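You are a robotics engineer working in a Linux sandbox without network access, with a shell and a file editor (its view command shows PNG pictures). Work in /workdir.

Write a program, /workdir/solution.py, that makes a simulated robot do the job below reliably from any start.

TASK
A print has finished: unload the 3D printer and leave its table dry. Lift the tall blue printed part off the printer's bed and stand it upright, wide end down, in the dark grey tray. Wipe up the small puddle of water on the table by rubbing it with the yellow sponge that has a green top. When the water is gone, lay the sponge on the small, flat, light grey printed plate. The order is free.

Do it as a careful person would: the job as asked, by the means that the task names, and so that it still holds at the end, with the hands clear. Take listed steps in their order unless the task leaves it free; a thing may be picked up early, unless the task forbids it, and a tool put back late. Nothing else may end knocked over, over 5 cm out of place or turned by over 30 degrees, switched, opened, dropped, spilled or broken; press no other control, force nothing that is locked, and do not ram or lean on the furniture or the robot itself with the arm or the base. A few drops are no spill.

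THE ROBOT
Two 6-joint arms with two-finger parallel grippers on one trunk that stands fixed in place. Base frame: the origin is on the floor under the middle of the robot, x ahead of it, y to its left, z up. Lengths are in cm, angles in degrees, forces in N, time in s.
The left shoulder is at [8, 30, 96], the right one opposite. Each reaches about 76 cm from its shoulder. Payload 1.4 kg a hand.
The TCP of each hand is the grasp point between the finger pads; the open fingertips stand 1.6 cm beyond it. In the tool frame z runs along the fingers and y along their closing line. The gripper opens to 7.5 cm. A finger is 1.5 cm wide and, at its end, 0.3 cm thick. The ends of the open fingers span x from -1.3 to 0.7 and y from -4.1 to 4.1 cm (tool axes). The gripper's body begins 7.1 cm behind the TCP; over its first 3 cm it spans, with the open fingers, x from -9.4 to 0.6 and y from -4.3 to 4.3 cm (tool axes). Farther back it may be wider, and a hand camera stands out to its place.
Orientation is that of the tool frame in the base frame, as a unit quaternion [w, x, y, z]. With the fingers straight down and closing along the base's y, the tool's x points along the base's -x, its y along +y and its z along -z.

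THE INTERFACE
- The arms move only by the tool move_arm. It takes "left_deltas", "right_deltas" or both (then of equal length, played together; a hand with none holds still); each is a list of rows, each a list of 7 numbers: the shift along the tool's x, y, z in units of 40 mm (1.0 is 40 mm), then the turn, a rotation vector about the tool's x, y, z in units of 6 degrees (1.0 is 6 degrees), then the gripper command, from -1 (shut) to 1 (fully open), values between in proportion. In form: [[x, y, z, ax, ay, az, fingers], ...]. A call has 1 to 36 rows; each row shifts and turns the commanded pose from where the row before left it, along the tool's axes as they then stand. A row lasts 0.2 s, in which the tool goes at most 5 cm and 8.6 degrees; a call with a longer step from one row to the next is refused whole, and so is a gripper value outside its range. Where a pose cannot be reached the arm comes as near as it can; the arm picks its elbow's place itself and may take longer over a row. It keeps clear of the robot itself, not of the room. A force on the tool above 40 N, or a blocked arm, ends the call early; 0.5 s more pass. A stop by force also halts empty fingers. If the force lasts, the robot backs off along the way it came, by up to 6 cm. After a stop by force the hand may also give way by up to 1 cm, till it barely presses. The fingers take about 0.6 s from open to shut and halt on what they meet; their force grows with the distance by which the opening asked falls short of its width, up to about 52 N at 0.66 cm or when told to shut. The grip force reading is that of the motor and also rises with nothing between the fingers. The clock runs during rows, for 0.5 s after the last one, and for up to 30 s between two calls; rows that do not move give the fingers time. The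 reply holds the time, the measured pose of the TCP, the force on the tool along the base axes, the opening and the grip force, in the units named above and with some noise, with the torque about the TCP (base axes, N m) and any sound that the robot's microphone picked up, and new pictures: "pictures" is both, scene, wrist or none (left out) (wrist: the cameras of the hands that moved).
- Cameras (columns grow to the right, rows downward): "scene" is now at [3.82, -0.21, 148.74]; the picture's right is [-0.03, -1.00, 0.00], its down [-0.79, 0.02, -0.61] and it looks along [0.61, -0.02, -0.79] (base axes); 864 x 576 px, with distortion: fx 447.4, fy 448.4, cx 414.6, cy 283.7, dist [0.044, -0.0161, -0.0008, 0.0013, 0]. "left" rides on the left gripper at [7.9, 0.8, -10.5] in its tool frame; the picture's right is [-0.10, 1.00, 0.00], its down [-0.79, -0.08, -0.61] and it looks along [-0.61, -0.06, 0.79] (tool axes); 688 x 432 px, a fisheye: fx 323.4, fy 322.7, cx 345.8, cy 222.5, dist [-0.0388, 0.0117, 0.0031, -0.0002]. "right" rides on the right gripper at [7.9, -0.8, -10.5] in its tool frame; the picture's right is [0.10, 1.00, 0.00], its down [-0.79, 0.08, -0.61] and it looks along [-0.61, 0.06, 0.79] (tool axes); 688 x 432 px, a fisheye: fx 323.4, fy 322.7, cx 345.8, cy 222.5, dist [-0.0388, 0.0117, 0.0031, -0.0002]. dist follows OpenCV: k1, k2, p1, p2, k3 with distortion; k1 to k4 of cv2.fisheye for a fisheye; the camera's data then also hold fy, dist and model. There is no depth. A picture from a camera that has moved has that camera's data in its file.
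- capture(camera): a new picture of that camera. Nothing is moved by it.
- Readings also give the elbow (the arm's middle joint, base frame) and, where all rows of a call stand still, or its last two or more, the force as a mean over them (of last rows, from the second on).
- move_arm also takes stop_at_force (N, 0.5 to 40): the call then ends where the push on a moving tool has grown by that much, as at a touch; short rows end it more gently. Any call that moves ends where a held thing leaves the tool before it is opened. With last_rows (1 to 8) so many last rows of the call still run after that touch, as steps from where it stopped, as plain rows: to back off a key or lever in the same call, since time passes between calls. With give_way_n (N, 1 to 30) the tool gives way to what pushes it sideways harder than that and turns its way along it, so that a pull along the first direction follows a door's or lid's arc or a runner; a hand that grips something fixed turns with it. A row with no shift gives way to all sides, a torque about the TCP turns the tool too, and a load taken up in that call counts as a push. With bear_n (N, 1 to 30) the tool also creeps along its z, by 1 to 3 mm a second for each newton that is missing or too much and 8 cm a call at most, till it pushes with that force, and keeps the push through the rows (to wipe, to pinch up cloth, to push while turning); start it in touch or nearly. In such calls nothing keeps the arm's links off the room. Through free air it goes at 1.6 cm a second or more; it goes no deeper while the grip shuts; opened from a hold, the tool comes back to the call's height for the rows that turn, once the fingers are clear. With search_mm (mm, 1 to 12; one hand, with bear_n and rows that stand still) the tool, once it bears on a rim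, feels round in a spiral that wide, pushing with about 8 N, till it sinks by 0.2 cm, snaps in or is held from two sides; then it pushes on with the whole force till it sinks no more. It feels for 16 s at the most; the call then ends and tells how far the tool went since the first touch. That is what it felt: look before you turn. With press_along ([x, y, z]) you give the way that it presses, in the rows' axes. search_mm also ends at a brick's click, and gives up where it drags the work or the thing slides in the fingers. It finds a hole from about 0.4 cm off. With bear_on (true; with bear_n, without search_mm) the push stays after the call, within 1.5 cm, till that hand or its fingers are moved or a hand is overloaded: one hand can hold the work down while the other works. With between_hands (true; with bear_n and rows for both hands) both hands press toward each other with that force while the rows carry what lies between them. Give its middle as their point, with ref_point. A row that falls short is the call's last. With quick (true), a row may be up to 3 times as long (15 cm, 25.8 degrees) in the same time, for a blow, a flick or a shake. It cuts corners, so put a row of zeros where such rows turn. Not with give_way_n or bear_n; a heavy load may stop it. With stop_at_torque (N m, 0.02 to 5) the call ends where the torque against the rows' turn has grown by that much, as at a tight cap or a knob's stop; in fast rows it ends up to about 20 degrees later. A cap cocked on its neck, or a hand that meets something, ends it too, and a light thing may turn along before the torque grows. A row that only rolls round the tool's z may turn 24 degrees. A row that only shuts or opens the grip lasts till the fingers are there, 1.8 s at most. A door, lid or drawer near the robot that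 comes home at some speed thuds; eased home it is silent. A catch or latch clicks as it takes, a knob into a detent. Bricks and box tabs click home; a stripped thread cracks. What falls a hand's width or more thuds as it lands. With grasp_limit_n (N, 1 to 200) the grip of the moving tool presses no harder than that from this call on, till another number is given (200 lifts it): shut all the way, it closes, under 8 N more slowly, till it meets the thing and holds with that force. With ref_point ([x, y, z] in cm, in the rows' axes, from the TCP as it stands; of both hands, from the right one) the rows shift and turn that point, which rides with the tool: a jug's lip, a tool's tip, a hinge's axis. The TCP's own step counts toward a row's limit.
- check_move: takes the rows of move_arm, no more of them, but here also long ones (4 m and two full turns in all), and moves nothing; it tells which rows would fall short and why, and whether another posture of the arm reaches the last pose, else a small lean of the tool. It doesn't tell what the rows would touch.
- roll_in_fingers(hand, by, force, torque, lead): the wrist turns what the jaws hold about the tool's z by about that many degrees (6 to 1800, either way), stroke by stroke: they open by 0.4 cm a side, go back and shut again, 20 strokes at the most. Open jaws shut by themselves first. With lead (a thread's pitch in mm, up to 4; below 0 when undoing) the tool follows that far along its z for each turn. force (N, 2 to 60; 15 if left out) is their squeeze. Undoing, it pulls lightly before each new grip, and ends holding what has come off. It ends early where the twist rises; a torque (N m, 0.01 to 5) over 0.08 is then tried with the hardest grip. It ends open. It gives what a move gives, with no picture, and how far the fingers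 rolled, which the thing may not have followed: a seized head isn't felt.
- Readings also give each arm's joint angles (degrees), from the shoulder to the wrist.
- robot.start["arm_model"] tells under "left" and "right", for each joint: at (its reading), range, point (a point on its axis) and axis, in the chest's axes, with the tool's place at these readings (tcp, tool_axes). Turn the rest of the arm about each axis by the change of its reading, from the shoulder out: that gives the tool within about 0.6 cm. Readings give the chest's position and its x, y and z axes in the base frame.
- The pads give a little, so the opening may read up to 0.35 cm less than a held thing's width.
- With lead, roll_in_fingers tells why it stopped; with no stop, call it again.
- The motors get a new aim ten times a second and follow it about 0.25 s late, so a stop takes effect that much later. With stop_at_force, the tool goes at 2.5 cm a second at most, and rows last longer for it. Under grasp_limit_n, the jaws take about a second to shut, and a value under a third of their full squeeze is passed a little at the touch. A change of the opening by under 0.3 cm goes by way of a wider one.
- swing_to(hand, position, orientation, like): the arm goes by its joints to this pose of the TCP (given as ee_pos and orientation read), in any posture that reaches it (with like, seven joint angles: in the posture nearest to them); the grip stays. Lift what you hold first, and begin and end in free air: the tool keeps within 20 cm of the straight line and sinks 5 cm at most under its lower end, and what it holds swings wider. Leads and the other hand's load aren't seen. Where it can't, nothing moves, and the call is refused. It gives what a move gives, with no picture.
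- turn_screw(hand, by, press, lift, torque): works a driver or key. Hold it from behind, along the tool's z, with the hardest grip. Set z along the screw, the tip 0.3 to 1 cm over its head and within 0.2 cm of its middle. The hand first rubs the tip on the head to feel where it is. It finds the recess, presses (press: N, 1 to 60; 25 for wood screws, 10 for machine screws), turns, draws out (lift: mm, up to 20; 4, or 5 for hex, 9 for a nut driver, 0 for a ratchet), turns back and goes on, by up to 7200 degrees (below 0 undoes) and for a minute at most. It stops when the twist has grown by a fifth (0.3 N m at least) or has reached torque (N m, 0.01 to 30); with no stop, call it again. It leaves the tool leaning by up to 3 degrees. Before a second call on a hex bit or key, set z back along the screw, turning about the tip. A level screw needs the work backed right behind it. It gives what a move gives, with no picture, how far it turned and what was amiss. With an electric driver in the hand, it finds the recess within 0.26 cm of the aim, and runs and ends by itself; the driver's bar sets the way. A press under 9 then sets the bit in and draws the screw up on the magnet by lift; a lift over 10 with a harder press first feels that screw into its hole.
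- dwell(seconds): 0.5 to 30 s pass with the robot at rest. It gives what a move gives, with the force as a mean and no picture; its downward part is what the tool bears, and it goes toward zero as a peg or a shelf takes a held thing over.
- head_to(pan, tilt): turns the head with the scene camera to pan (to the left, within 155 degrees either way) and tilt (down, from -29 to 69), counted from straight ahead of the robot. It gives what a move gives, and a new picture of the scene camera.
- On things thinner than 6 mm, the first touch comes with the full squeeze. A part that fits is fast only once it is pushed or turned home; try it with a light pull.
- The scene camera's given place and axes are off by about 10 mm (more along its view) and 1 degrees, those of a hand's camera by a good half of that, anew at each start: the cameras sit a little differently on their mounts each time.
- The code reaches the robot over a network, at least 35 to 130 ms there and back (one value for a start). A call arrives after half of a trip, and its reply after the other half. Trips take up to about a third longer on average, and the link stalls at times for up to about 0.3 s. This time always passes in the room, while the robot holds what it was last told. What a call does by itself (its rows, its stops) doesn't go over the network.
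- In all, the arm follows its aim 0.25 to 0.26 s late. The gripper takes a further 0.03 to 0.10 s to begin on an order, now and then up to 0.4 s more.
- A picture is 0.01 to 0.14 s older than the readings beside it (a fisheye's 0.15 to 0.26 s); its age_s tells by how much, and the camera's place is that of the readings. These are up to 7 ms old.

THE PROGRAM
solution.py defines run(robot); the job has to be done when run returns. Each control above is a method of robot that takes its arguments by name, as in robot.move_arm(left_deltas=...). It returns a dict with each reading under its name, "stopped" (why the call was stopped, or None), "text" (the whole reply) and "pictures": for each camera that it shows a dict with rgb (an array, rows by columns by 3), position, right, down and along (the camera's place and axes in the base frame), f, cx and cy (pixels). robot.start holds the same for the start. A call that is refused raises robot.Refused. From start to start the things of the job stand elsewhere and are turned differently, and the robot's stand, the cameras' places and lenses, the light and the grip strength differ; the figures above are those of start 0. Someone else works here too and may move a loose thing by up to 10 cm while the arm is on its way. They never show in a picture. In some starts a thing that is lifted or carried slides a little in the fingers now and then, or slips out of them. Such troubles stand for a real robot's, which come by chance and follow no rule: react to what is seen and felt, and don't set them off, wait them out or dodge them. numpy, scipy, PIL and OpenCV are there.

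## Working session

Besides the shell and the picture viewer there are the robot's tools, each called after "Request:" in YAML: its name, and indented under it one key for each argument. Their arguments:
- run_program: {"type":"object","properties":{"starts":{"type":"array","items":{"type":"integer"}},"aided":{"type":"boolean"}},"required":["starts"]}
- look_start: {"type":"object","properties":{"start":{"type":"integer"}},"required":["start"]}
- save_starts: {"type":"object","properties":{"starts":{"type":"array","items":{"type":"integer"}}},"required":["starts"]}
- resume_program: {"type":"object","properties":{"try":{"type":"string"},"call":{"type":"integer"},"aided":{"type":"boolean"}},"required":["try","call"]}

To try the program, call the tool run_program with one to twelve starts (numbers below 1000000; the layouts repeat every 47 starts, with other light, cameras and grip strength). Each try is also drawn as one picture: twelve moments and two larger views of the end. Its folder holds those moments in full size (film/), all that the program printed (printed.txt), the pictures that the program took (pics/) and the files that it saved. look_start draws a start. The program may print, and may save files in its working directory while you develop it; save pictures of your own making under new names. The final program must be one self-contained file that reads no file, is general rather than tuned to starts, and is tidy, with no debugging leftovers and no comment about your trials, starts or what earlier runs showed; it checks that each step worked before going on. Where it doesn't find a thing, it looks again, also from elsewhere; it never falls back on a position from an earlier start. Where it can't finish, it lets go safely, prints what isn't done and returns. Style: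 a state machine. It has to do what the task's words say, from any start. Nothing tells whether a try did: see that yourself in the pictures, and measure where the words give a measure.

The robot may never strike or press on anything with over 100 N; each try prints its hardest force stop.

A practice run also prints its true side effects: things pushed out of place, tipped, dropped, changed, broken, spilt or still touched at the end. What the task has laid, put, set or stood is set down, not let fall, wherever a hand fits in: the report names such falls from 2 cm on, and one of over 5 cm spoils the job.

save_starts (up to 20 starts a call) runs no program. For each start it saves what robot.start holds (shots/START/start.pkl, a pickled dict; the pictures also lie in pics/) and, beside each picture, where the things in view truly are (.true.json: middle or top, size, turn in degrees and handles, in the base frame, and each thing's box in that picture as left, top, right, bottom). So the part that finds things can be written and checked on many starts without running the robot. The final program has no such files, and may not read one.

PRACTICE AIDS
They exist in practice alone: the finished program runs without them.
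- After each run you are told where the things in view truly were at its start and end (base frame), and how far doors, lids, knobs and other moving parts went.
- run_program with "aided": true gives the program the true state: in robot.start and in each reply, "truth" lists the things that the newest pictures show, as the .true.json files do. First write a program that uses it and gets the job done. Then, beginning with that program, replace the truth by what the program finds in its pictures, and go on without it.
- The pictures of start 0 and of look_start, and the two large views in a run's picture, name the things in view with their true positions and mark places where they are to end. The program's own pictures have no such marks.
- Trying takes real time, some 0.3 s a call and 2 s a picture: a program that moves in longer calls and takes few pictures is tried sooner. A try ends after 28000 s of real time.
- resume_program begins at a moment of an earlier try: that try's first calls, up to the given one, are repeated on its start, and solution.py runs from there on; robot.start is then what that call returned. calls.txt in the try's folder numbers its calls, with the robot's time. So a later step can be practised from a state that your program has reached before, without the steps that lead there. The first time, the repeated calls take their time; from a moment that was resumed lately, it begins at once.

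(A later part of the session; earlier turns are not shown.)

View /workdir/dev/m0.jpg

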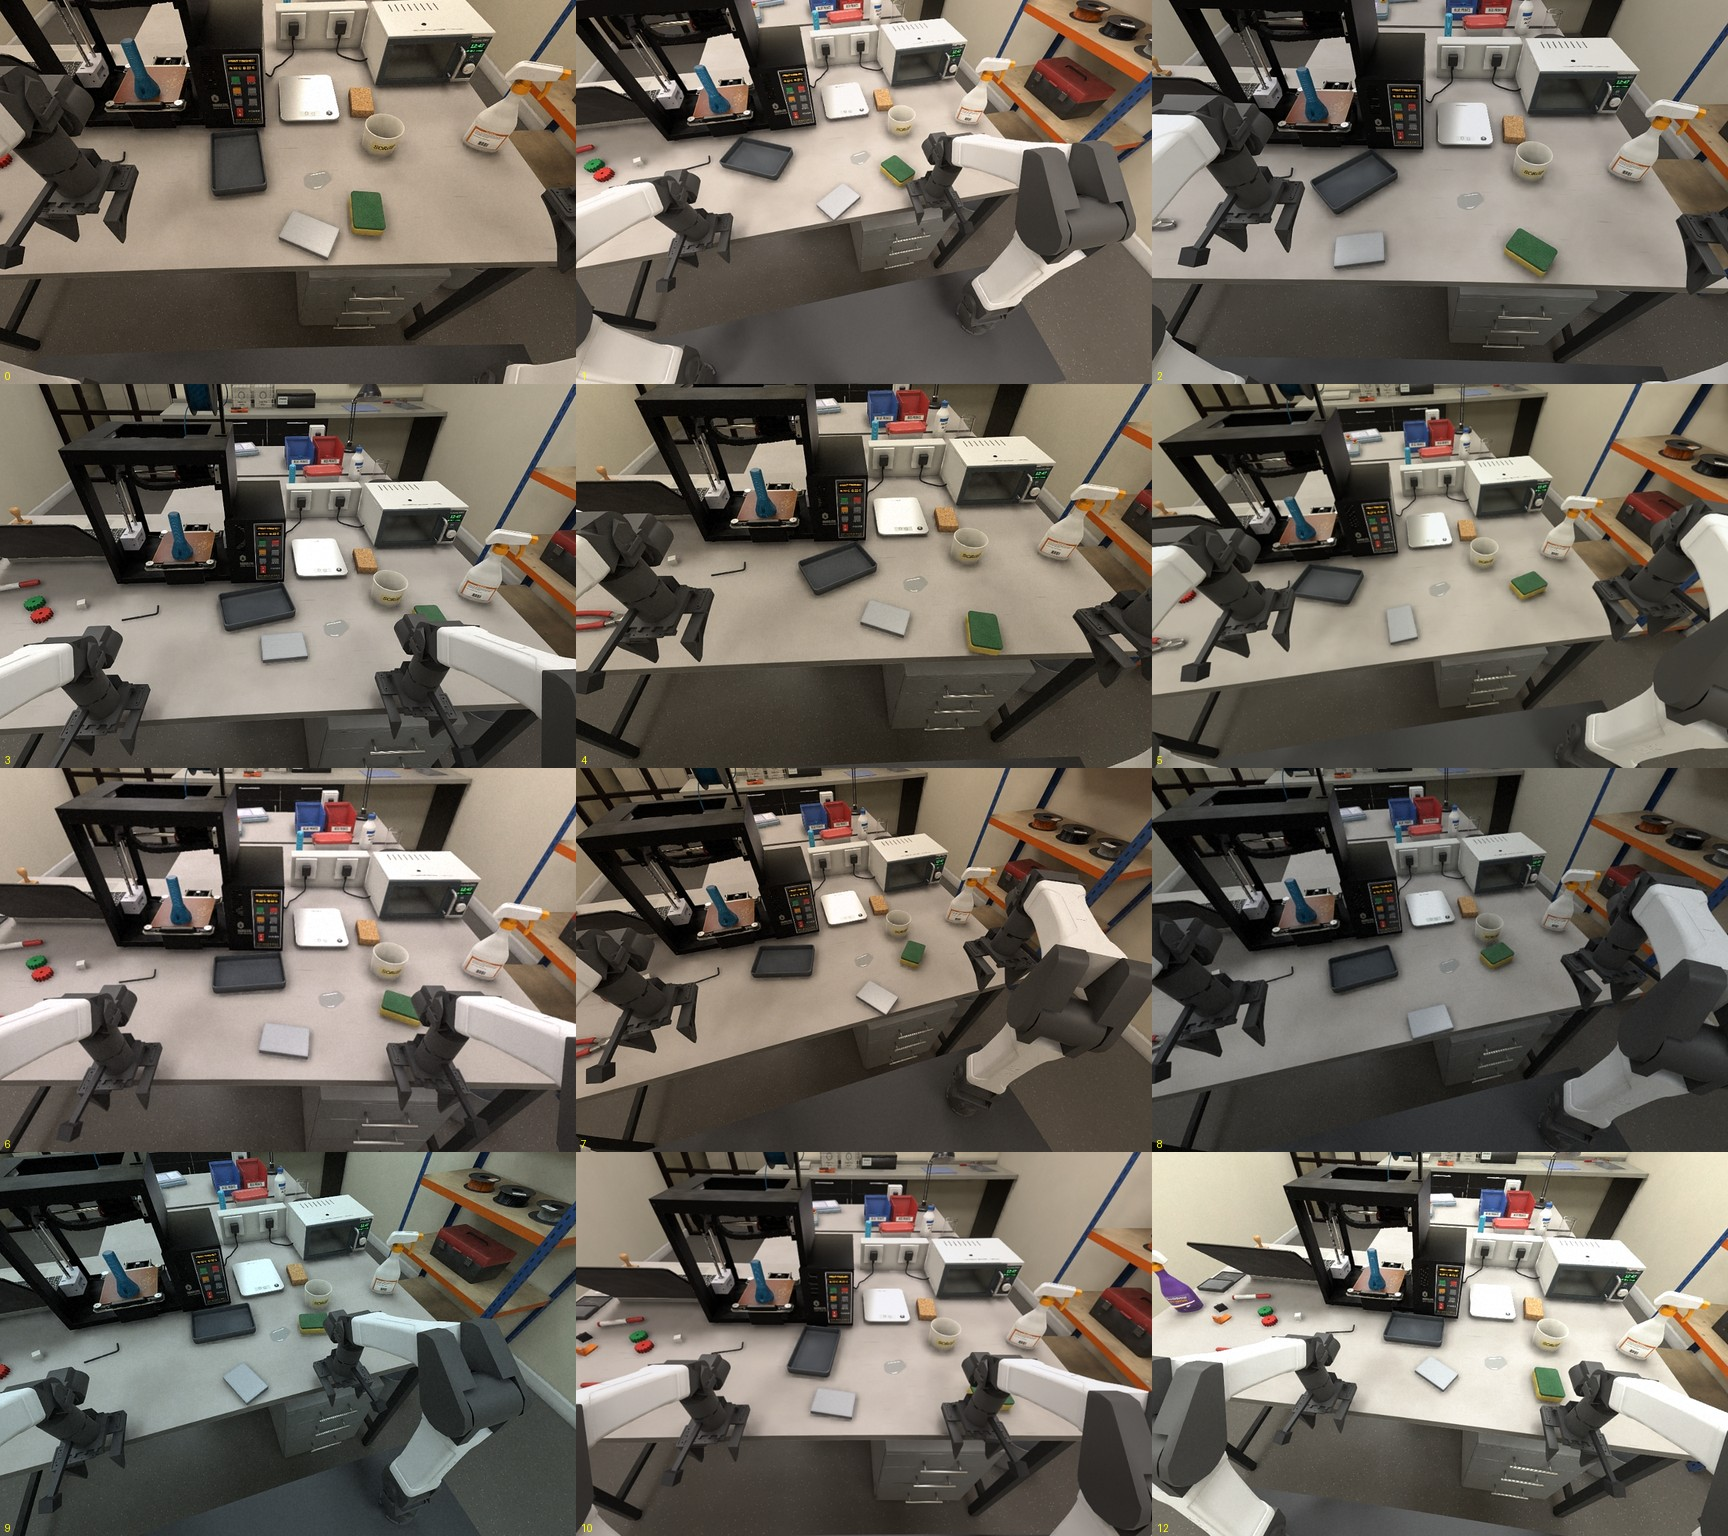

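View /workdir/dev/m1.jpg

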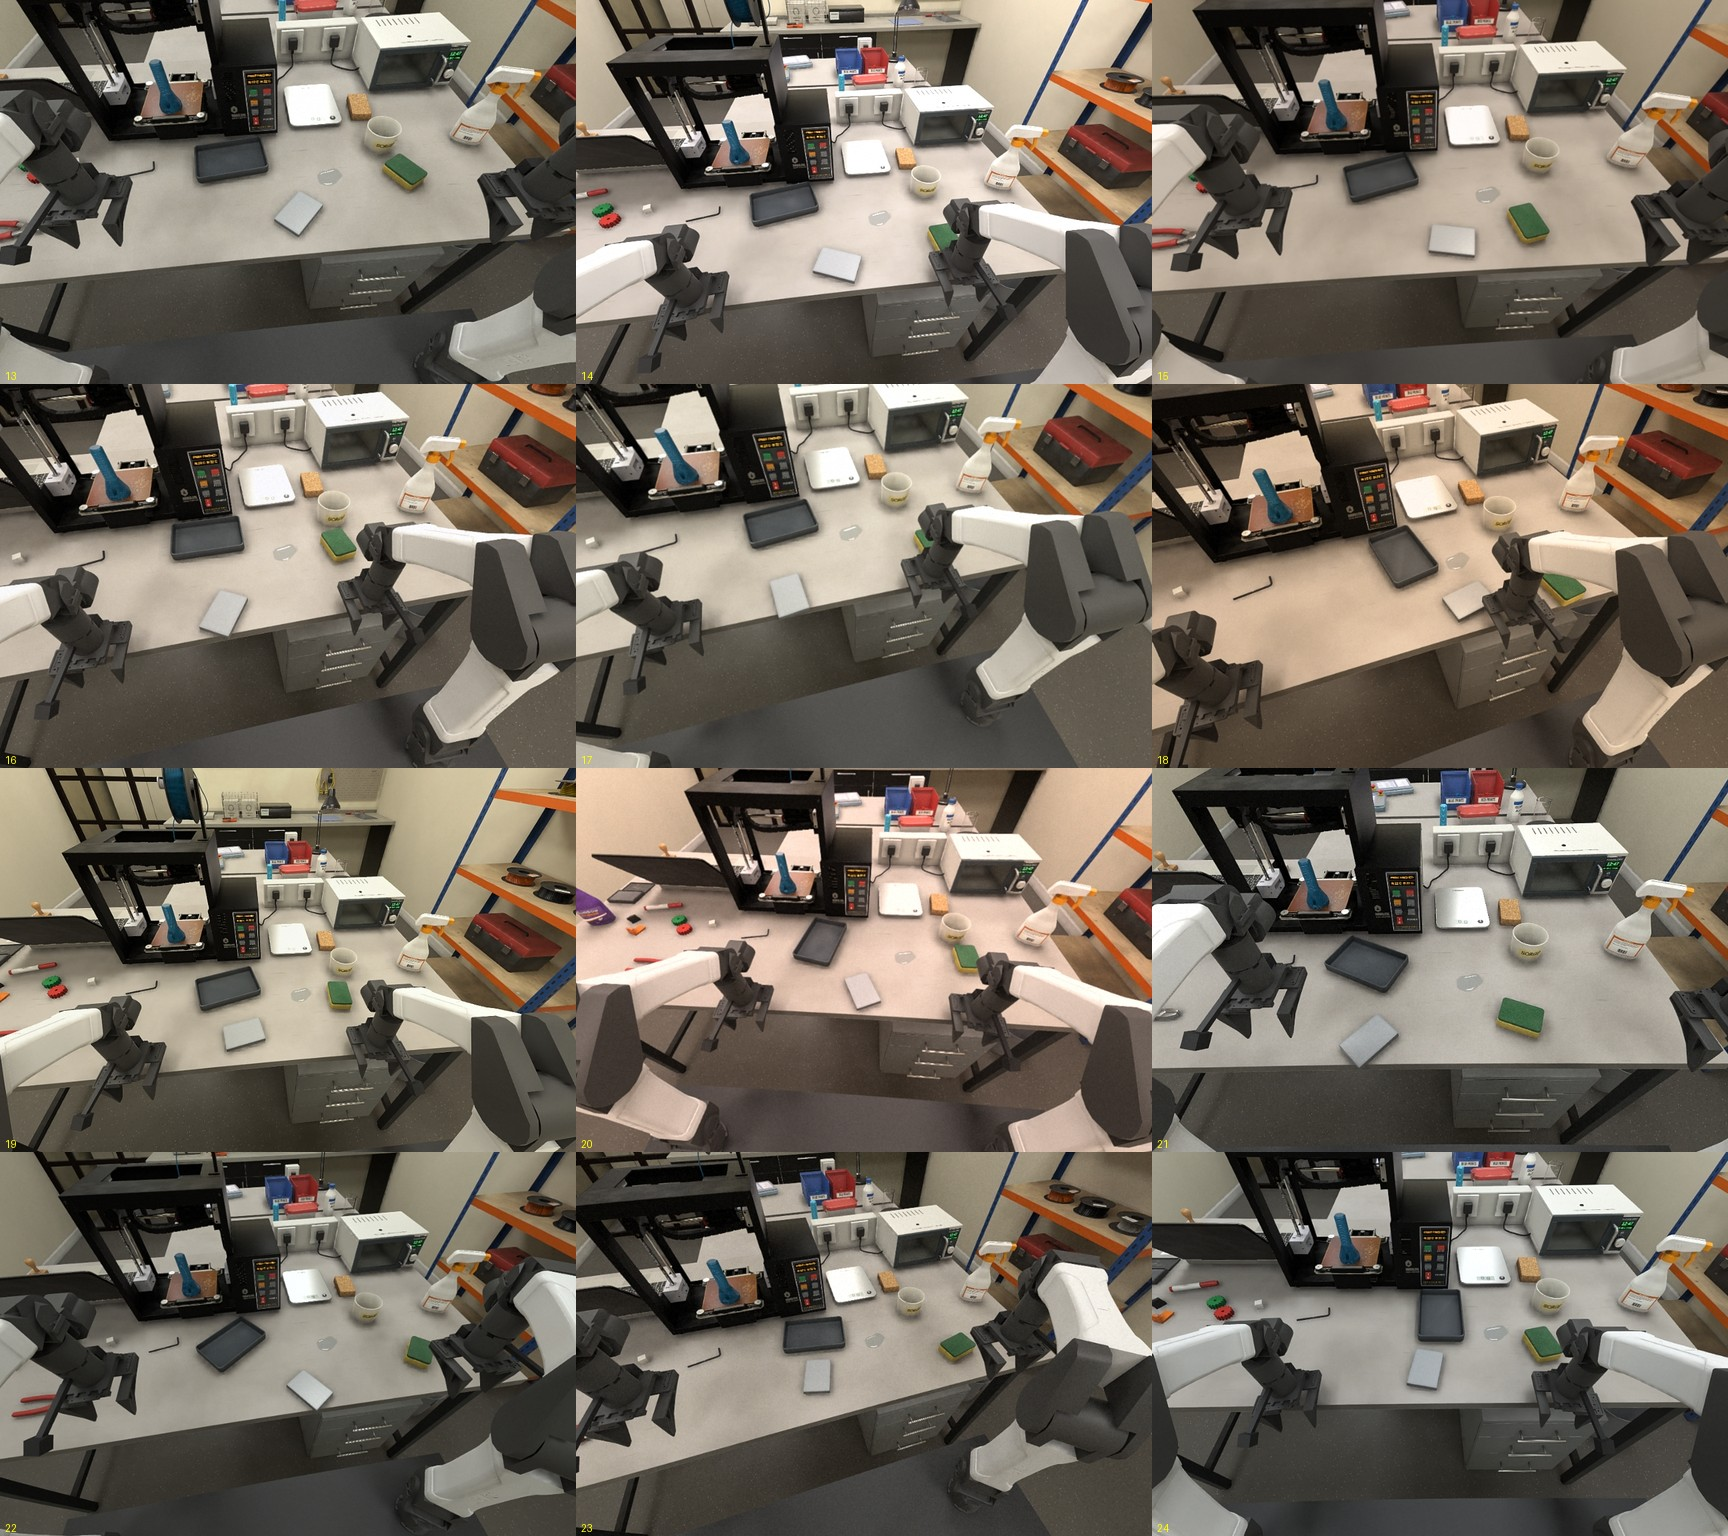

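```bash
cd /workdir; cat > dev/z.py <<'E'
import pickle
from PIL import Image
s=pickle.load(open('shots/6/start.pkl','rb'))
im=Image.fromarray(s['pictures']['scene']['rgb'])
import numpy as np
a=np.array(im.crop((60,0,460,330)).resize((1400,1155),Image.LANCZOS))/255.
Image.fromarray((255*a**0.6).astype('uint8')).save('dev/z.jpg',quality=90)
E
python3 dev/z.py; python3 - <<'E'
import pickle,json
for i in (0,1,3,4,18,33):
    s=pickle.load(open(f'/workdir/shots/{i}/start.pkl','rb'))
    print(i,s['left_ee_pos'],s['left_joint angles'],s['right_ee_pos'],s['right_joint angles'])
    T={}
    for c in ['left','right','scene']:
        for t in json.load(open(f'/workdir/shots/{i}/pics/000_{c}.true.json'))['things']: T[t['name']]=t
    for n,t in T.items(): print('   ',n,t['centre'],t.get('size'),t.get('yaw'))
E
```

```text
0 [30.52, 29.91, 103.29] [0.0, 4.8, 0.0, 87.4, 87.8, 89.7, -0.2] [23.77, -46.1, 103.44] [-36.2, 1.4, 0.0, 90.8, 87.7, 89.7, -35.9]
    blue printed part [76.0, 33.9, 105.8] [6.3, 6.3, 13.8] -90.0
    finished parts tray [57.8, 9.9, 91.4] [20.0, 13.0, 2.8] 7.0
    sponge [41.1, -19.2, 91.6] None None
    grey printed plate [36.7, -6.5, 90.7] [11.0, 7.5, 1.4] 63.0
    hex key [60.0, 44.0, 90.2] [9.5, 3.6, 0.5] -78.0
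    bed cleaner spray trigger [60.5, -56.7, 108.0] None None
    bed cleaner spray [62.0, -54.0, 101.2] [9.9, 5.2, 22.5] 60.0
    pliers [42.2, 69.9, 90.8] [17.3, 4.0, 1.6] -90.0
    heat key [70.4, 9.3, 103.0] None None
    print key [70.4, 9.3, 106.1] None None
1 [30.64, 30.07, 88.53] [0.2, 7.9, 0.0, 118.2, 53.7, 90.5, -0.2] [30.59, -30.2, 88.44] [-0.2, 7.9, 0.0, 118.4, 53.6, 90.4, -0.3]
    blue printed part [81.0, 28.9, 105.8] [6.3, 6.3, 13.8] -90.0
    finished parts tray [62.5, 18.6, 91.4] [20.0, 13.0, 2.8] 62.0
    sponge [47.6, -24.7, 91.6] None None
    grey printed plate [40.7, -4.8, 90.7] [11.0, 7.5, 1.4] 125.0
    hex key [65.0, 39.0, 90.2] [9.5, 3.6, 0.5] -78.0
    scrap tub [68.0, -32.0, 93.5] [9.4, 9.2, 7.0] -90.0
    pliers [47.2, 64.9, 90.8] [17.3, 4.0, 1.6] -90.0
3 [30.59, 30.02, 88.5] [0.3, 7.9, 0.0, 118.3, 53.8, 90.4, -0.2] [30.66, -30.21, 88.46] [-0.2, 7.9, 0.0, 118.3, 53.4, 90.3, -0.3]
    blue printed part [81.0, 23.9, 105.8] [6.3, 6.3, 13.8] -90.0
    finished parts tray [65.2, 1.6, 91.4] [20.0, 13.0, 2.8] 103.0
    sponge [56.8, -45.2, 91.6] None None
    grey printed plate [51.0, -5.2, 90.7] [11.0, 7.5, 1.4] -86.0
    hex key [65.0, 34.0, 90.2] [9.5, 3.6, 0.5] -78.0
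    pliers [47.2, 59.9, 90.8] [17.3, 4.0, 1.6] -90.0
    scrap tub [68.0, -37.0, 93.5] [9.4, 9.2, 7.0] -90.0
    printed test cube [68.5, 51.0, 91.0] [2.0, 2.0, 2.0] 21.0
4 [30.33, 30.18, 103.23] [-0.2, 5.1, 0.0, 87.5, 88.3, 90.2, -0.2] [23.66, -46.35, 103.45] [-36.3, 1.4, 0.0, 90.8, 87.5, 90.6, -35.7]
    blue printed part [81.0, 23.9, 105.8] [6.3, 6.3, 13.8] -90.0
    finished parts tray [63.4, 1.9, 91.4] [20.0, 13.0, 2.8] -63.0
    sponge [39.9, -32.0, 91.6] None None
    grey printed plate [45.4, -10.1, 90.7] [11.0, 7.5, 1.4] -113.0
    hex key [65.0, 34.0, 90.2] [9.5, 3.6, 0.5] -78.0
    pliers [47.2, 59.9, 90.8] [17.3, 4.0, 1.6] -90.0
18 [30.55, 29.99, 88.48] [0.3, 7.9, 0.0, 118.3, 53.8, 90.4, -0.2] [30.66, -30.25, 88.46] [-0.3, 7.9, 0.0, 118.3, 53.5, 90.4, -0.2]
    blue printed part [81.0, 18.9, 105.8] [6.3, 6.3, 13.8] -90.0
    finished parts tray [63.1, -10.6, 91.4] [20.0, 13.0, 2.8] -169.0
    sponge [39.6, -45.2, 91.6] None None
    grey printed plate [43.0, -22.4, 90.7] [11.0, 7.5, 1.4] 102.0
    pliers [47.2, 54.9, 90.8] [17.3, 4.0, 1.6] -90.0
    hex key [65.0, 29.0, 90.2] [9.5, 3.6, 0.5] -78.0
    scrap tub [68.0, -42.0, 93.5] [9.4, 9.2, 7.0] -90.0
    printed test cube [68.5, 46.0, 91.0] [2.0, 2.0, 2.0] 21.0
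    printed gear [65.0, 55.0, 90.8] [4.8, 4.8, 1.6] -90.0
33 [30.59, 30.0, 103.1] [0.3, 4.8, 0.0, 87.9, 87.2, 90.4, -0.2] [24.84, -46.82, 103.35] [-36.1, 1.3, 0.0, 90.6, 84.7, 89.6, -36.1]
    blue printed part [76.0, 43.9, 105.8] [6.3, 6.3, 13.8] -90.0
    finished parts tray [57.4, 23.3, 91.4] [20.0, 13.0, 2.8] 170.0
    sponge [43.3, -18.1, 91.6] None None
    grey printed plate [38.3, 8.4, 90.7] [11.0, 7.5, 1.4] 19.0
    bed cleaner spray trigger [60.5, -46.7, 108.0] None None
    bed cleaner spray [62.0, -44.0, 101.2] [9.9, 5.2, 22.5] 60.0
    hex key [60.0, 54.0, 90.2] [9.5, 3.6, 0.5] -78.0
    heat key [70.4, 19.3, 103.0] None None
    print key [70.4, 19.3, 106.1] None None
    bed key [70.4, 19.3, 99.9] None None
    printer power switch [70.2, 19.3, 96.7] None None
    feed key [70.4, 15.7, 103.0] None None
    stop key [70.4, 15.7, 106.1] None None
    home key [70.4, 15.7, 99.9] None None
```

View /workdir/dev/z.jpg

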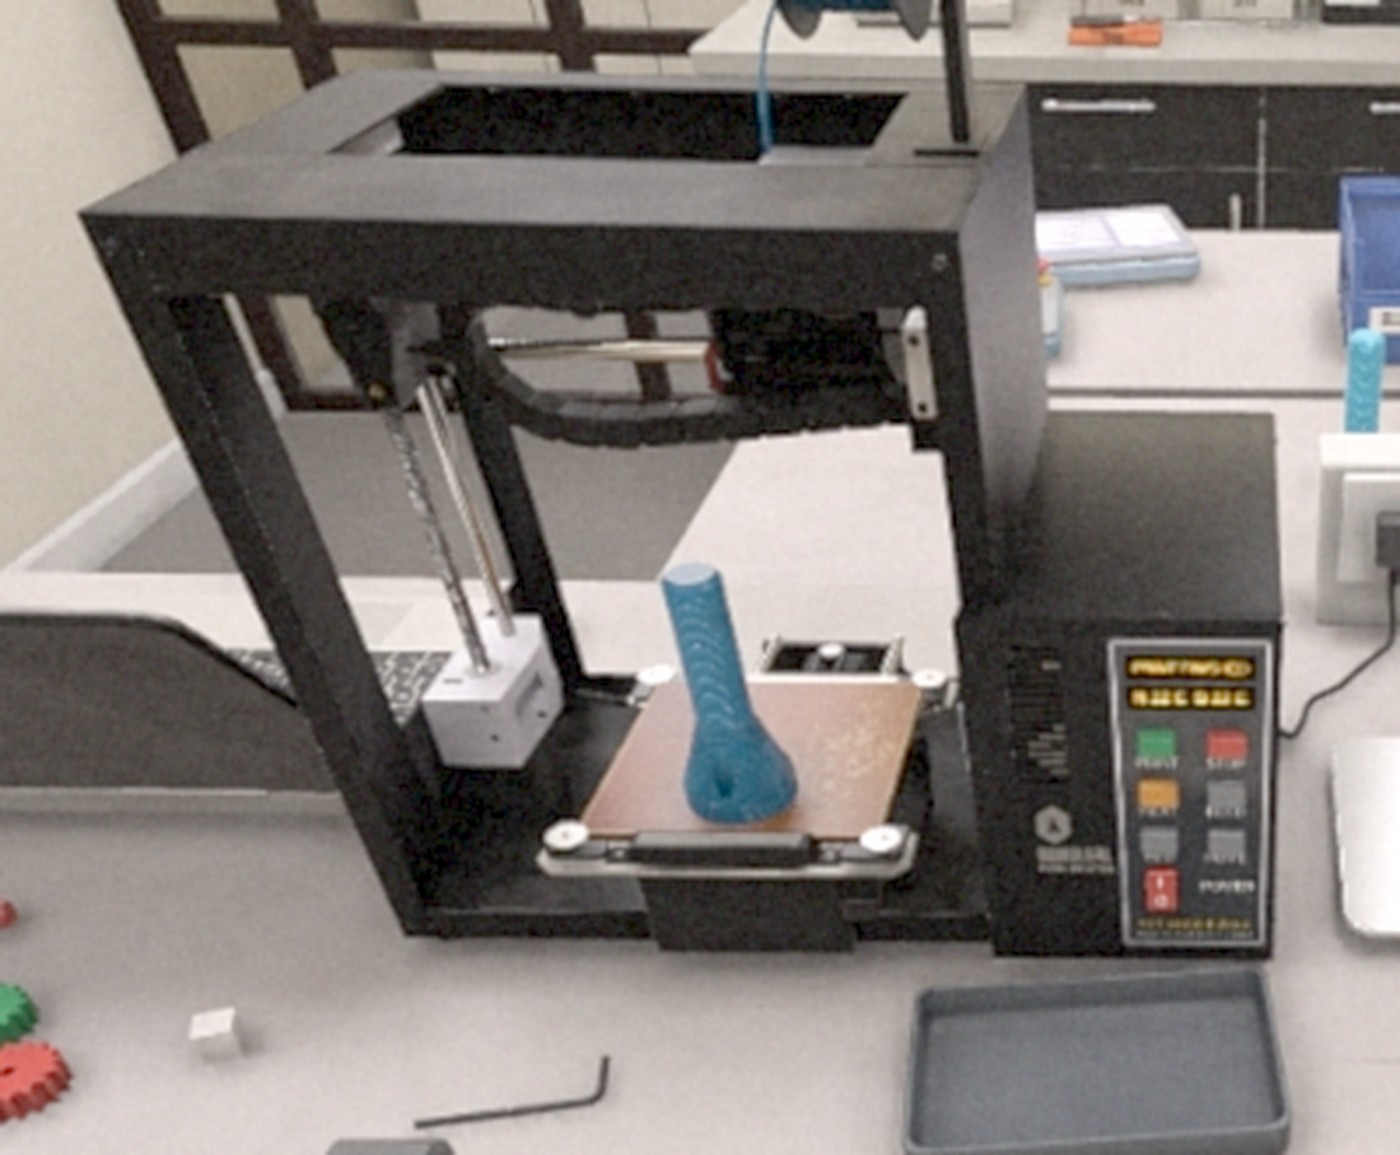

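```bash
cd /workdir; cat > dev/kin.py <<'E'
import numpy as np, pickle, json, cv2
from scipy.spatial.transform import Rotation as Rot
from scipy.optimize import least_squares
class Kin:
    def __init__(s,start,side):
        m=start['arm_model'][side]
        k=[i for i,a in enumerate(m['axis']) if np.linalg.norm(a)>0.5]
        s.k=k
        s.at=np.array(m['at'])[k]; s.rng=np.array(m['range'])[k]
        s.pt=np.array(m['point'])[k]+np.array(start['chest position']); s.ax=np.array(m['axis'])[k]
        s.ax/=np.linalg.norm(s.ax,axis=1)[:,None]
        s.tcp=np.array(m['tcp'])+np.array(start['chest position']); s.R=Rot.from_matrix(np.array(m['tool_axes']).T).as_matrix()
    def fk(s,q):
        R=np.eye(3);t=np.zeros(3);pts=[]
        for i in range(6):
            pts.append(R@s.pt[i]+t)
            Ri=cv2.Rodrigues(s.ax[i]*np.radians(q[i]-s.at[i]))[0]
            t=t+R@(s.pt[i]-Ri@s.pt[i]); R=R@Ri
        return R@s.tcp+t,R@s.R,pts
    def ik(s,p,R,q0=None):
        def f(q):
            a,B,_=s.fk(q)
            return np.r_[a-p,20*cv2.Rodrigues(B@R.T)[0].ravel()]
        lo=s.rng[:,0].copy();lo[2]=14
        r=least_squares(f,np.clip(s.at if q0 is None else q0,lo+.1,s.rng[:,1]-.1),bounds=(lo,s.rng[:,1]),max_nfev=60)
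        return r.x,np.linalg.norm(r.fun)
def tool(heading,lean):
    """lean 0 = fingers down; 90 = level"""
    return Rot.from_euler('ZY',[heading,-lean],degrees=True).as_matrix()@np.diag([-1.,1,-1])
def truth(i):
    T={}
    for c in ['left','right','scene']:
        for t in json.load(open(f'/workdir/shots/{i}/pics/000_{c}.true.json'))['things']: T[t['name']]=t
    return T
def start(i): return pickle.load(open(f'/workdir/shots/{i}/start.pkl','rb'))
E
cat > dev/reach.py <<'E'
from kin import *
import os
ids=sorted(int(d) for d in os.listdir('/workdir/shots'))
K=Kin(start(0),'right')
for i in ids:
    T=truth(i);S=T['sponge'];c=np.array(S['corners']);e=c[1]-c[0];e2=c[2]-c[1]
    if np.hypot(*e[:2])<np.hypot(*e2[:2]): e=e2
    yaw=np.degrees(np.arctan2(e[1],e[0]));p=np.array(S['centre']);p[2]=92.5
    rad=np.degrees(np.arctan2(p[1]+30,p[0]-6))
    rel=(yaw-rad+90)%180-90
    out=[]
    for lean in (15,25,30,35,40,45):
        q,err=K.ik(p,tool(rad+rel,lean))
        out.append(f'{err:4.1f}/{q[2]:3.0f}')
    g=np.array(T['grey printed plate']['centre']);g[2]=93.9
    radg=np.degrees(np.arctan2(g[1]+30,g[0]-6));relg=(T['grey printed plate']['yaw']-radg+90)%180-90
    o2=[]
    for lean in (25,35,45):
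        q,err=K.ik(g,tool(radg+relg,lean));q2,err2=K.ik(g,tool(radg,lean))
        o2.append(f'{err:4.1f}|{err2:3.1f}')
    print(f'{i:2d} d={np.hypot(p[0]-6,p[1]+30):.0f} rel={rel:4.0f}',*out,f'  plate d={np.hypot(g[0]-6,g[1]+30):.0f} rel={relg:4.0f}',*o2)
E
cd dev; python3 reach.py
```

```text
 0 d=37 rel= -24  0.0/ 96  0.0/107  0.0/113  0.0/118  0.0/123  0.0/128   plate d=39 rel=  26  0.0|0.0  0.0|0.0  0.0|0.0
 1 d=42 rel=  18  0.0/ 79  0.0/ 93  0.0/100  0.0/106  0.0/112  0.0/118   plate d=43 rel=  89  0.0|0.0  0.0|0.0  0.0|0.0
 2 d=32 rel=  37  0.0/108  0.0/117  0.0/121  0.0/125  0.0/129  0.0/133   plate d=56 rel=  43  1.3|0.3  0.0|0.0  0.0|0.0
 3 d=53 rel=  17  1.1/ 14  0.0/ 47  0.0/ 60  0.0/ 71  0.0/ 80  0.0/ 88   plate d=51 rel=  65  0.2|0.0  0.0|0.0  0.0|0.0
 4 d=34 rel= -10  0.0/104  0.0/115  0.0/120  0.0/126  0.0/131  0.0/136   plate d=44 rel=  40  0.0|0.0  0.0|0.0  0.0|0.0
 5 d=43 rel= -62  0.0/ 71  0.0/ 78  0.0/ 82  0.0/ 85  0.0/ 88  0.0/ 91   plate d=48 rel= -38  0.0|0.0  0.0|0.0  0.0|0.0
 6 d=47 rel=  67  0.0/ 50  0.0/ 60  0.0/ 63  0.0/ 67  0.0/ 70  0.0/ 73   plate d=47 rel=  46  0.0|0.0  0.0|0.0  0.0|0.0
 7 d=43 rel= -33  0.0/ 74  0.0/ 87  0.0/ 93  0.0/ 99  0.0/105  0.0/110   plate d=32 rel=  17  0.0|0.0  0.0|0.0  0.0|0.0
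 8 d=46 rel= -66  0.0/ 56  0.0/ 64  0.0/ 68  0.0/ 72  0.0/ 75  0.0/ 78   plate d=35 rel=  56  0.0|0.0  0.0|0.0  0.0|0.0
 9 d=51 rel=  79  1.1/ 26  0.7/ 26  0.5/ 27  0.3/ 27  0.2/ 28  0.1/ 29   plate d=44 rel=  -9  0.0|0.0  0.0|0.0  0.0|0.0
10 d=40 rel= -76  0.0/ 81  0.0/ 84  0.0/ 85  0.0/ 86  0.0/ 87  0.0/ 88   plate d=50 rel=  38  0.0|0.0  0.0|0.0  0.0|0.0
12 d=44 rel=  -2  0.0/ 73  0.0/ 89  0.0/ 96  0.0/103  0.0/110  0.0/116   plate d=55 rel=  20  0.2|0.0  0.0|0.0  0.0|0.0
13 d=45 rel=  42  0.0/ 63  0.0/ 77  0.0/ 83  0.0/ 89  0.0/ 94  0.0/100   plate d=40 rel= -73  0.0|0.0  0.0|0.0  0.0|0.0
14 d=39 rel=   6  0.0/ 88  0.0/102  0.0/108  0.0/114  0.0/120  0.0/126   plate d=46 rel=  29  0.0|0.0  0.0|0.0  0.0|0.0
15 d=35 rel=   8  0.0/101  0.0/112  0.0/118  0.0/124  0.0/129  0.0/134   plate d=38 rel=  44  0.0|0.0  0.0|0.0  0.0|0.0
16 d=49 rel=   9  0.0/ 42  0.0/ 68  0.0/ 77  0.0/ 86  0.0/ 93  0.0/100   plate d=48 rel= -75  0.0|0.0  0.0|0.0  0.0|0.0
17 d=41 rel=  13  0.0/ 84  0.0/ 98  0.0/104  0.0/111  0.0/117  0.0/122   plate d=48 rel= -39  0.0|0.0  0.0|0.0  0.0|0.0
18 d=37 rel=  33  0.0/ 95  0.0/105  0.0/110  0.0/115  0.0/120  0.0/125   plate d=38 rel= -90  0.0|0.0  0.0|0.0  0.0|0.0
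19 d=49 rel= -10  0.0/ 48  0.0/ 71  0.0/ 80  0.0/ 88  0.0/ 96  0.0/102   plate d=51 rel=  60  0.0|0.0  0.0|0.0  0.0|0.0
20 d=50 rel=   6  0.0/ 33  0.0/ 64  0.0/ 74  0.0/ 83  0.0/ 90  0.0/ 98   plate d=47 rel= -15  0.0|0.0  0.0|0.0  0.0|0.0
21 d=36 rel=  51  0.0/ 97  0.0/105  0.0/108  0.0/112  0.0/115  0.0/118   plate d=53 rel=  79  2.2|0.0  1.8|0.0  1.5|0.0
22 d=42 rel=  -9  0.0/ 78  0.0/ 93  0.0/100  0.0/106  0.0/113  0.0/119   plate d=33 rel=   9  0.0|0.0  0.0|0.0  0.0|0.0
23 d=40 rel= -48  0.0/ 85  0.0/ 95  0.0/ 99  0.0/103  0.0/107  0.0/111   plate d=45 rel= -49  0.0|0.0  0.0|0.0  0.0|0.0
24 d=45 rel=  14  0.0/ 66  0.0/ 83  0.0/ 90  0.0/ 97  0.0/104  0.0/110   plate d=49 rel= -50  0.0|0.0  0.0|0.0  0.0|0.0
25 d=34 rel= -50  0.0/101  0.0/109  0.0/112  0.0/115  0.0/119  0.0/122   plate d=47 rel= -47  0.0|0.0  0.0|0.0  0.0|0.0
26 d=41 rel=  12  0.0/ 84  0.0/ 98  0.0/104  0.0/110  0.0/116  0.0/122   plate d=52 rel=  86  2.0|0.0  2.0|0.0  2.1|0.0
27 d=44 rel= -81  0.0/ 65  0.0/ 68  0.0/ 69  0.0/ 69  0.0/ 70  0.0/ 70   plate d=42 rel=  53  0.0|0.0  0.0|0.0  0.0|0.0
28 d=46 rel=   8  0.0/ 64  0.0/ 82  0.0/ 90  0.0/ 97  0.0/104  0.0/111   plate d=52 rel= -41  0.0|0.0  0.0|0.0  0.0|0.0
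29 d=30 rel= -74  0.0/109  0.0/111  0.0/112  0.0/113  0.0/114  0.0/115   plate d=50 rel=  19  0.0|0.0  0.0|0.0  0.0|0.0
30 d=41 rel= -23  0.0/ 82  0.0/ 96  0.0/102  0.0/108  0.0/114  0.0/119   plate d=52 rel=  44  0.0|0.0  0.0|0.0  0.0|0.0
31 d=37 rel=   3  0.0/ 96  0.0/109  0.0/114  0.0/120  0.0/126  0.0/132   plate d=47 rel=  66  0.0|0.0  0.0|0.0  0.0|0.0
32 d=42 rel= -49  0.0/ 77  0.0/ 87  0.0/ 92  0.0/ 96  0.0/100  0.0/104   plate d=53 rel=  46  0.3|0.0  0.0|0.0  0.0|0.0
33 d=39 rel= -16  0.0/ 89  0.0/102  0.0/108  0.0/114  0.0/119  0.0/125   plate d=50 rel= -31  0.0|0.0  0.0|0.0  0.0|0.0
34 d=45 rel=  57  0.0/ 62  0.0/ 72  0.0/ 77  0.0/ 81  0.0/ 85  0.0/ 89   plate d=52 rel=  19  0.0|0.0  0.0|0.0  0.0|0.0
35 d=46 rel= -58  0.0/ 59  0.0/ 69  0.0/ 74  0.0/ 78  0.0/ 83  0.0/ 87   plate d=48 rel=  66  0.0|0.0  0.0|0.0  0.0|0.0
36 d=44 rel=  74  0.0/ 64  0.0/ 69  0.0/ 71  0.0/ 73  0.0/ 75  0.0/ 76   plate d=52 rel= -64  0.7|0.0  0.0|0.0  0.0|0.0
37 d=40 rel= -49  0.0/ 83  0.0/ 92  0.0/ 97  0.0/101  0.0/105  0.0/109   plate d=47 rel= -79  0.0|0.0  0.0|0.0  0.0|0.0
38 d=49 rel=  64  0.0/ 34  0.0/ 50  0.0/ 55  0.0/ 60  0.0/ 64  0.0/ 68   plate d=46 rel= -80  0.0|0.0  0.0|0.0  0.0|0.0
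39 d=42 rel=  73  0.0/ 75  0.0/ 79  0.0/ 81  0.0/ 82  0.0/ 84  0.0/ 85   plate d=39 rel=  48  0.0|0.0  0.0|0.0  0.0|0.0
40 d=41 rel=  64  0.0/ 80  0.0/ 86  0.0/ 88  0.0/ 91  0.0/ 94  0.0/ 96   plate d=49 rel= -75  0.0|0.0  0.0|0.0  0.0|0.0
41 d=37 rel=  40  0.0/ 94  0.0/104  0.0/108  0.0/113  0.0/117  0.0/122   plate d=53 rel= -35  0.0|0.0  0.0|0.0  0.0|0.0
42 d=41 rel=  67  0.0/ 77  0.0/ 83  0.0/ 86  0.0/ 88  0.0/ 90  0.0/ 93   plate d=54 rel=  23  0.0|0.0  0.0|0.0  0.0|0.0
43 d=41 rel= -51  0.0/ 79  0.0/ 89  0.0/ 93  0.0/ 97  0.0/101  0.0/105   plate d=55 rel=  47  1.3|0.0  0.0|0.0  0.0|0.0
44 d=30 rel=   0  0.0/113  0.0/123  0.0/128  0.0/133  0.0/138  0.0/143   plate d=57 rel= -77  4.2|1.1  3.6|0.0  3.1|0.0
45 d=28 rel= -29  0.0/116  0.0/125  0.0/129  0.0/133  0.0/137  0.0/141   plate d=47 rel=  39  0.0|0.0  0.0|0.0  0.0|0.0
46 d=45 rel= -44  0.0/ 65  0.0/ 78  0.0/ 84  0.0/ 89  0.0/ 95  0.0/100   plate d=48 rel= -43  0.0|0.0  0.0|0.0  0.0|0.0
```

```bash
cd /workdir; cat > dev/lib0.py <<'E'
import numpy as np, pickle, cv2
from scipy.spatial.transform import Rotation as Rot
np.set_printoptions(precision=2,suppress=True,linewidth=160)
def tool(heading,lean):
    return Rot.from_euler('ZY',[heading,-lean],degrees=True).as_matrix()@np.diag([-1.,1,-1])
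def pose(r,side):
    w,x,y,z=r[side+'_orientation']
    return np.array(r[side+'_ee_pos'],float),Rot.from_quat([x,y,z,w]).as_matrix()
LOG=[]
def log(tag,r):
    LOG.append((tag,r)); return r
def dump():
    pickle.dump(LOG,open('log.pkl','wb'))
class Arm:
    def __init__(s,robot,side):
        s.robot=robot;s.side=side;s.r=robot.start
        s.p,s.R=pose(robot.start,side);s.g=1.0
    def rows(s,p0,R0,p,R,g,step=3.0,turn=7.0):
        rv=Rot.from_matrix(R0.T@R).as_rotvec(degrees=True)
        n=max(1,int(np.ceil(max(np.linalg.norm(p-p0)/step,np.linalg.norm(rv)/turn))))
        out=[]
        for i in range(n):
            Ri=R0@Rot.from_rotvec(rv*i/n,degrees=True).as_matrix()
            out.append([*map(float,Ri.T@(p-p0)/n/4),*map(float,rv/n/6),float(g)])
        return out
    def go(s,p,R=None,g=None,step=3.0,turn=7.0,hold=0,tag='',frm=None,**kw):
        p=np.array(p,float);R=s.R if R is None else R;g=s.g if g is None else g
        p0,R0=(s.p,s.R) if frm is None else frm
        rows=s.rows(p0,R0,p,R,g,step,turn)+[[0,0,0,0,0,0,float(g)]]*hold
        for k in range(0,len(rows),36):
            s.r=s.robot.move_arm(**{s.side+'_deltas':rows[k:k+36]},**kw)
            if s.r['stopped']: break
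        log(tag,s.r)
        s.p,s.R,s.g=p,R,g
        pm,Rm=pose(s.r,s.side)
        print(f"[{tag}] t={s.r['time']} want {p} got {pm} d={pm-p} rot={Rot.from_matrix(Rm@R.T).as_rotvec(degrees=True)} F={s.r[s.side+'_wrist_force']} w={s.r[s.side+'_width']} gf={s.r[s.side+'_gripper_force']} q={s.r[s.side+'_joint angles']} stop={s.r['stopped']}")
        return s.r
def thing(r,name):
    for t in r.get('truth',[]):
        if t['name']==name: return t
E
cat > dev/e1.py <<'E'
def run(robot):
    log('start',robot.start)
    print(type(robot.start['truth']),str(robot.start['truth'])[:600])
    L=Arm(robot,'left');Rr=Arm(robot,'right')
    try:
        L.go([28,30,106],tag='up');Rr.go([28,-32,106],tag='up')
        L.go(L.p,tag='same');L.go(L.p,tag='same');L.go(L.p,tag='same')
        L.go([50,20,112],tool(-10,88),tag='level',pictures='both')
        print(L.r['text'])
        L.go(L.p,tag='same');L.go(L.p,tag='same')
        L.go([45,-5,115],tool(-70,90),tag='side',pictures='both')
        r=log('head',robot.head_to(pan=15,tilt=45))
        L.go([45,-5,115],g=-1,hold=4,tag='shut',pictures='both')
        L.go([60,29,110],tool(0,90),g=1,tag='pre',pictures='both')
        L.go([70,29,110],tool(0,90),tag='pre2',pictures='both')
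        r=log('head',robot.head_to(pan=20,tilt=30))
    finally:
        dump()
E
cat dev/lib0.py dev/e1.py > solution.py
```

```text
(no output)
```

Request:
run_program:
  starts: [1]
  aided: true

```text
start 1: the program ran to its end; ended at 23 s after 14 calls; force stops 0; side effects: sponge was laid on the spill, not wiped over it; picture: runs/004_start1/film.png
truly, at the start (base frame, cm): blue printed part middle [81.0, 28.9, 105.8], turned -90.0 degrees; finished parts tray middle [62.5, 18.6, 91.4], turned 62.0 degrees; sponge middle [47.6, -24.7, 91.6]; grey printed plate middle [40.7, -4.8, 90.7], turned 125.0 degrees; hex key middle [65.0, 39.0, 90.2], turned -78.0 degrees; scrap tub middle [68.0, -32.0, 93.5], turned -90.0 degrees; pliers middle [47.2, 64.9, 90.8], turned -90.0 degrees
truly, at the end (base frame, cm): blue printed part middle [81.0, 28.9, 105.8], turned -90.0 degrees; finished parts tray middle [62.5, 18.6, 91.4], turned 62.0 degrees; sponge middle [47.6, -24.7, 91.6]; grey printed plate middle [40.7, -4.8, 90.7], turned 125.0 degrees; print bed middle [84.5, 28.5, 98.0], slid to 17.0 (shut 0.0, open 17.0); hex key middle [65.0, 39.0, 90.2], turned -78.0 degrees; head cable chain middle [86.0, 35.9, 122.0], slid to 0.0 (shut 0.0, open 5.5); bed cable chain middle [89.0, 21.1, 93.0], slid to 8.5 (shut 0.0, open 8.5); print key middle [75.4, 4.3, 106.1], slid to -0.0 (shut 0.0, open 0.3); printer gantry middle [90.8, 28.0, 121.9], slid to 0.0 (shut 0.0, open 16.8); heat key middle [75.4, 4.3, 103.0], slid to -0.0 (shut 0.0, open 0.3); bed key middle [75.4, 4.3, 99.9], slid to -0.0 (shut 0.0, open 0.3); printer power switch middle [75.2, 4.3, 96.7], turned to 14.0 degrees (shut -14.0, open 14.0); filament printer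 middle [90.5, 25.2, 118.1], turned -90.0 degrees; stop key middle [75.4, 0.7, 106.1], slid to -0.0 (shut 0.0, open 0.3); feed key middle [75.4, 0.7, 103.0], slid to -0.0 (shut 0.0, open 0.3)
truly, parts that move: print key slides from 0 (shut) to 3 (open) mm: -0 at the start, -0 to -0 on the way, -0 at the end; heat key slides from 0 (shut) to 3 (open) mm: -0 at the start, -0 to -0 on the way, -0 at the end; bed key slides from 0 (shut) to 3 (open) mm: -0 at the start, -0 to -0 on the way, -0 at the end; stop key slides from 0 (shut) to 3 (open) mm: -0 at the start, -0 to -0 on the way, -0 at the end; printer power switch turns from -14 (shut) to 14 (open) degrees: 14 at the start, 14 to 14 on the way, 14 at the end; feed key slides from 0 (shut) to 3 (open) mm: -0 at the start, -0 to -0 on the way, -0 at the end; home key slides from 0 (shut) to 3 (open) mm: -0 at the start, -0 to -0 on the way, -0 at the end; print bed slides from 0 (shut) to 170 (open) mm: 170 at the start, 170 to 170 on the way, 170 at the end
103.15] d=[ 0.38  0.01 -2.85] rot=[0.   0.69 0.  ] F=[-0.3, 0.8, -2.2] w=7.5 gf=0.1 q=[0.4, 0.5, 0.0, 92.4, 87.6, 90.5, -0.2] stop=None
[same] t=6.1 want [ 28.  30. 106.] got [ 28.38  30.01 103.15] d=[ 0.38  0.01 -2.85] rot=[0.   0.69 0.  ] F=[-0.7, 1.8, -1.5] w=7.5 gf=0.0 q=[0.4, 0.5, 0.0, 92.4, 87.6, 90.5, -0.2] stop=None
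[level] t=9.4 want [ 50.  20. 112.] got [ 50.07  20.2  109.79] d=[ 0.07  0.2  -2.21] rot=[-0.29 -0.43  0.19] F=[-1.2, -0.3, 1.2] w=7.5 gf=0.1 q=[14.1, -10.8, 0.0, 130.9, -28.6, 94.2, 0.3] stop=None
time: 9.4
left_ee_pos: [50.07, 20.2, 109.79]
left_orientation: [0.695, 0.06, 0.714, -0.061]
left_wrist_force: [-1.2, -0.3, 1.2]
left_wrist_torque: [-0.04, 0.12, 0.03]
left_width: 7.5
left_gripper_force: 0.1
left_joint angles: [14.1, -10.8, 0.0, 130.9, -28.6, 94.2, 0.3]
left_elbow: [3.11, 30.71, 121.9]
right_ee_pos: [28.54, -31.81, 103.17]
right_orientation: [-0.004, 0.0, 1.0, -0.003]
right_wrist_force: [-0.3, 0.7, -2.2]
right_wrist_torque: [0.01, -0.05, -0.03]
right_width: 7.5
right_gripper_force: 0.0
right_joint angles: [-3.6, 1.0, 0.0, 91.9, 87.6, 90.4, -3.5]
right_elbow: [8.4, -30.1, 122.39]
left joints allow a turn about the tool's z of: [110.0, -110.0]
chest position: [0.0, 0.01, 96.01]
chest axes: [[1.0, 0.0, 0.0], [0.0, 1.0, 0.0], [0.0, 0.0, 1.0]]
head pan, tilt: [-12.0, 54.3]
[same] t=10.2 want [ 50.  20. 112.] got [ 50.06  20.18 109.78] d=[ 0.06  0.18 -2.22] rot=[-0.29 -0.43  0.19] F=[-0.7, 1.3, 2.4] w=7.5 gf=0.0 q=[14.1, -10.8, 0.0, 130.9, -28.6, 94.3, 0.3] stop=None
[same] t=11.0 want [ 50.  20. 112.] got [ 50.06  20.18 109.77] d=[ 0.06  0.18 -2.23] rot=[-0.29 -0.43  0.19] F=[-0.1, 1.5, 2.4] w=7.5 gf=0.0 q=[14.1, -10.8, 0.0, 130.9, -28.6, 94.3, 0.3] stop=None
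[side] t=13.5 want [ 45.  -5. 115.] got [ 45.28  -4.7  112.59] d=[ 0.28  0.3  -2.41] rot=[-0.24 -0.62  0.51] F=[-5.7, 3.0, -1.6] w=7.5 gf=0.1 q=[29.8, 9.7, 0.0, 106.2, -26.5, 50.3, 0.0] stop=None
[shut] t=17.0 want [ 45.  -5. 115.] got [ 45.28  -4.73 112.45] d=[ 0.28  0.27 -2.55] rot=[ 0.04 -0.23  0.51] F=[-2.6, 1.7, -0.3] w=0.0 gf=40.8 q=[29.8, 9.7, 0.0, 106.0, -25.7, 50.3, -0.2] stop=None
[pre] t=20.2 want [ 60.  29. 110.] got [ 59.65  28.88 107.14] d=[-0.35 -0.12 -2.86] rot=[ 0.24  0.16 -0.73] F=[-3.7, -0.1, 0.0] w=7.5 gf=0.0 q=[1.5, 10.1, 0.0, 117.9, -37.8, 90.8, -0.3] stop=None
[pre2] t=21.7 want [ 70.  29. 110.] got [ 70.09  28.85 107.85] d=[ 0.09 -0.15 -2.15] rot=[ 0.24 -0.81 -0.41] F=[-10.2, 0.1, -0.8] w=7.5 gf=0.0 q=[1.3, 31.2, 0.0, 87.9, -29.9, 90.8, -0.3] stop=None
```

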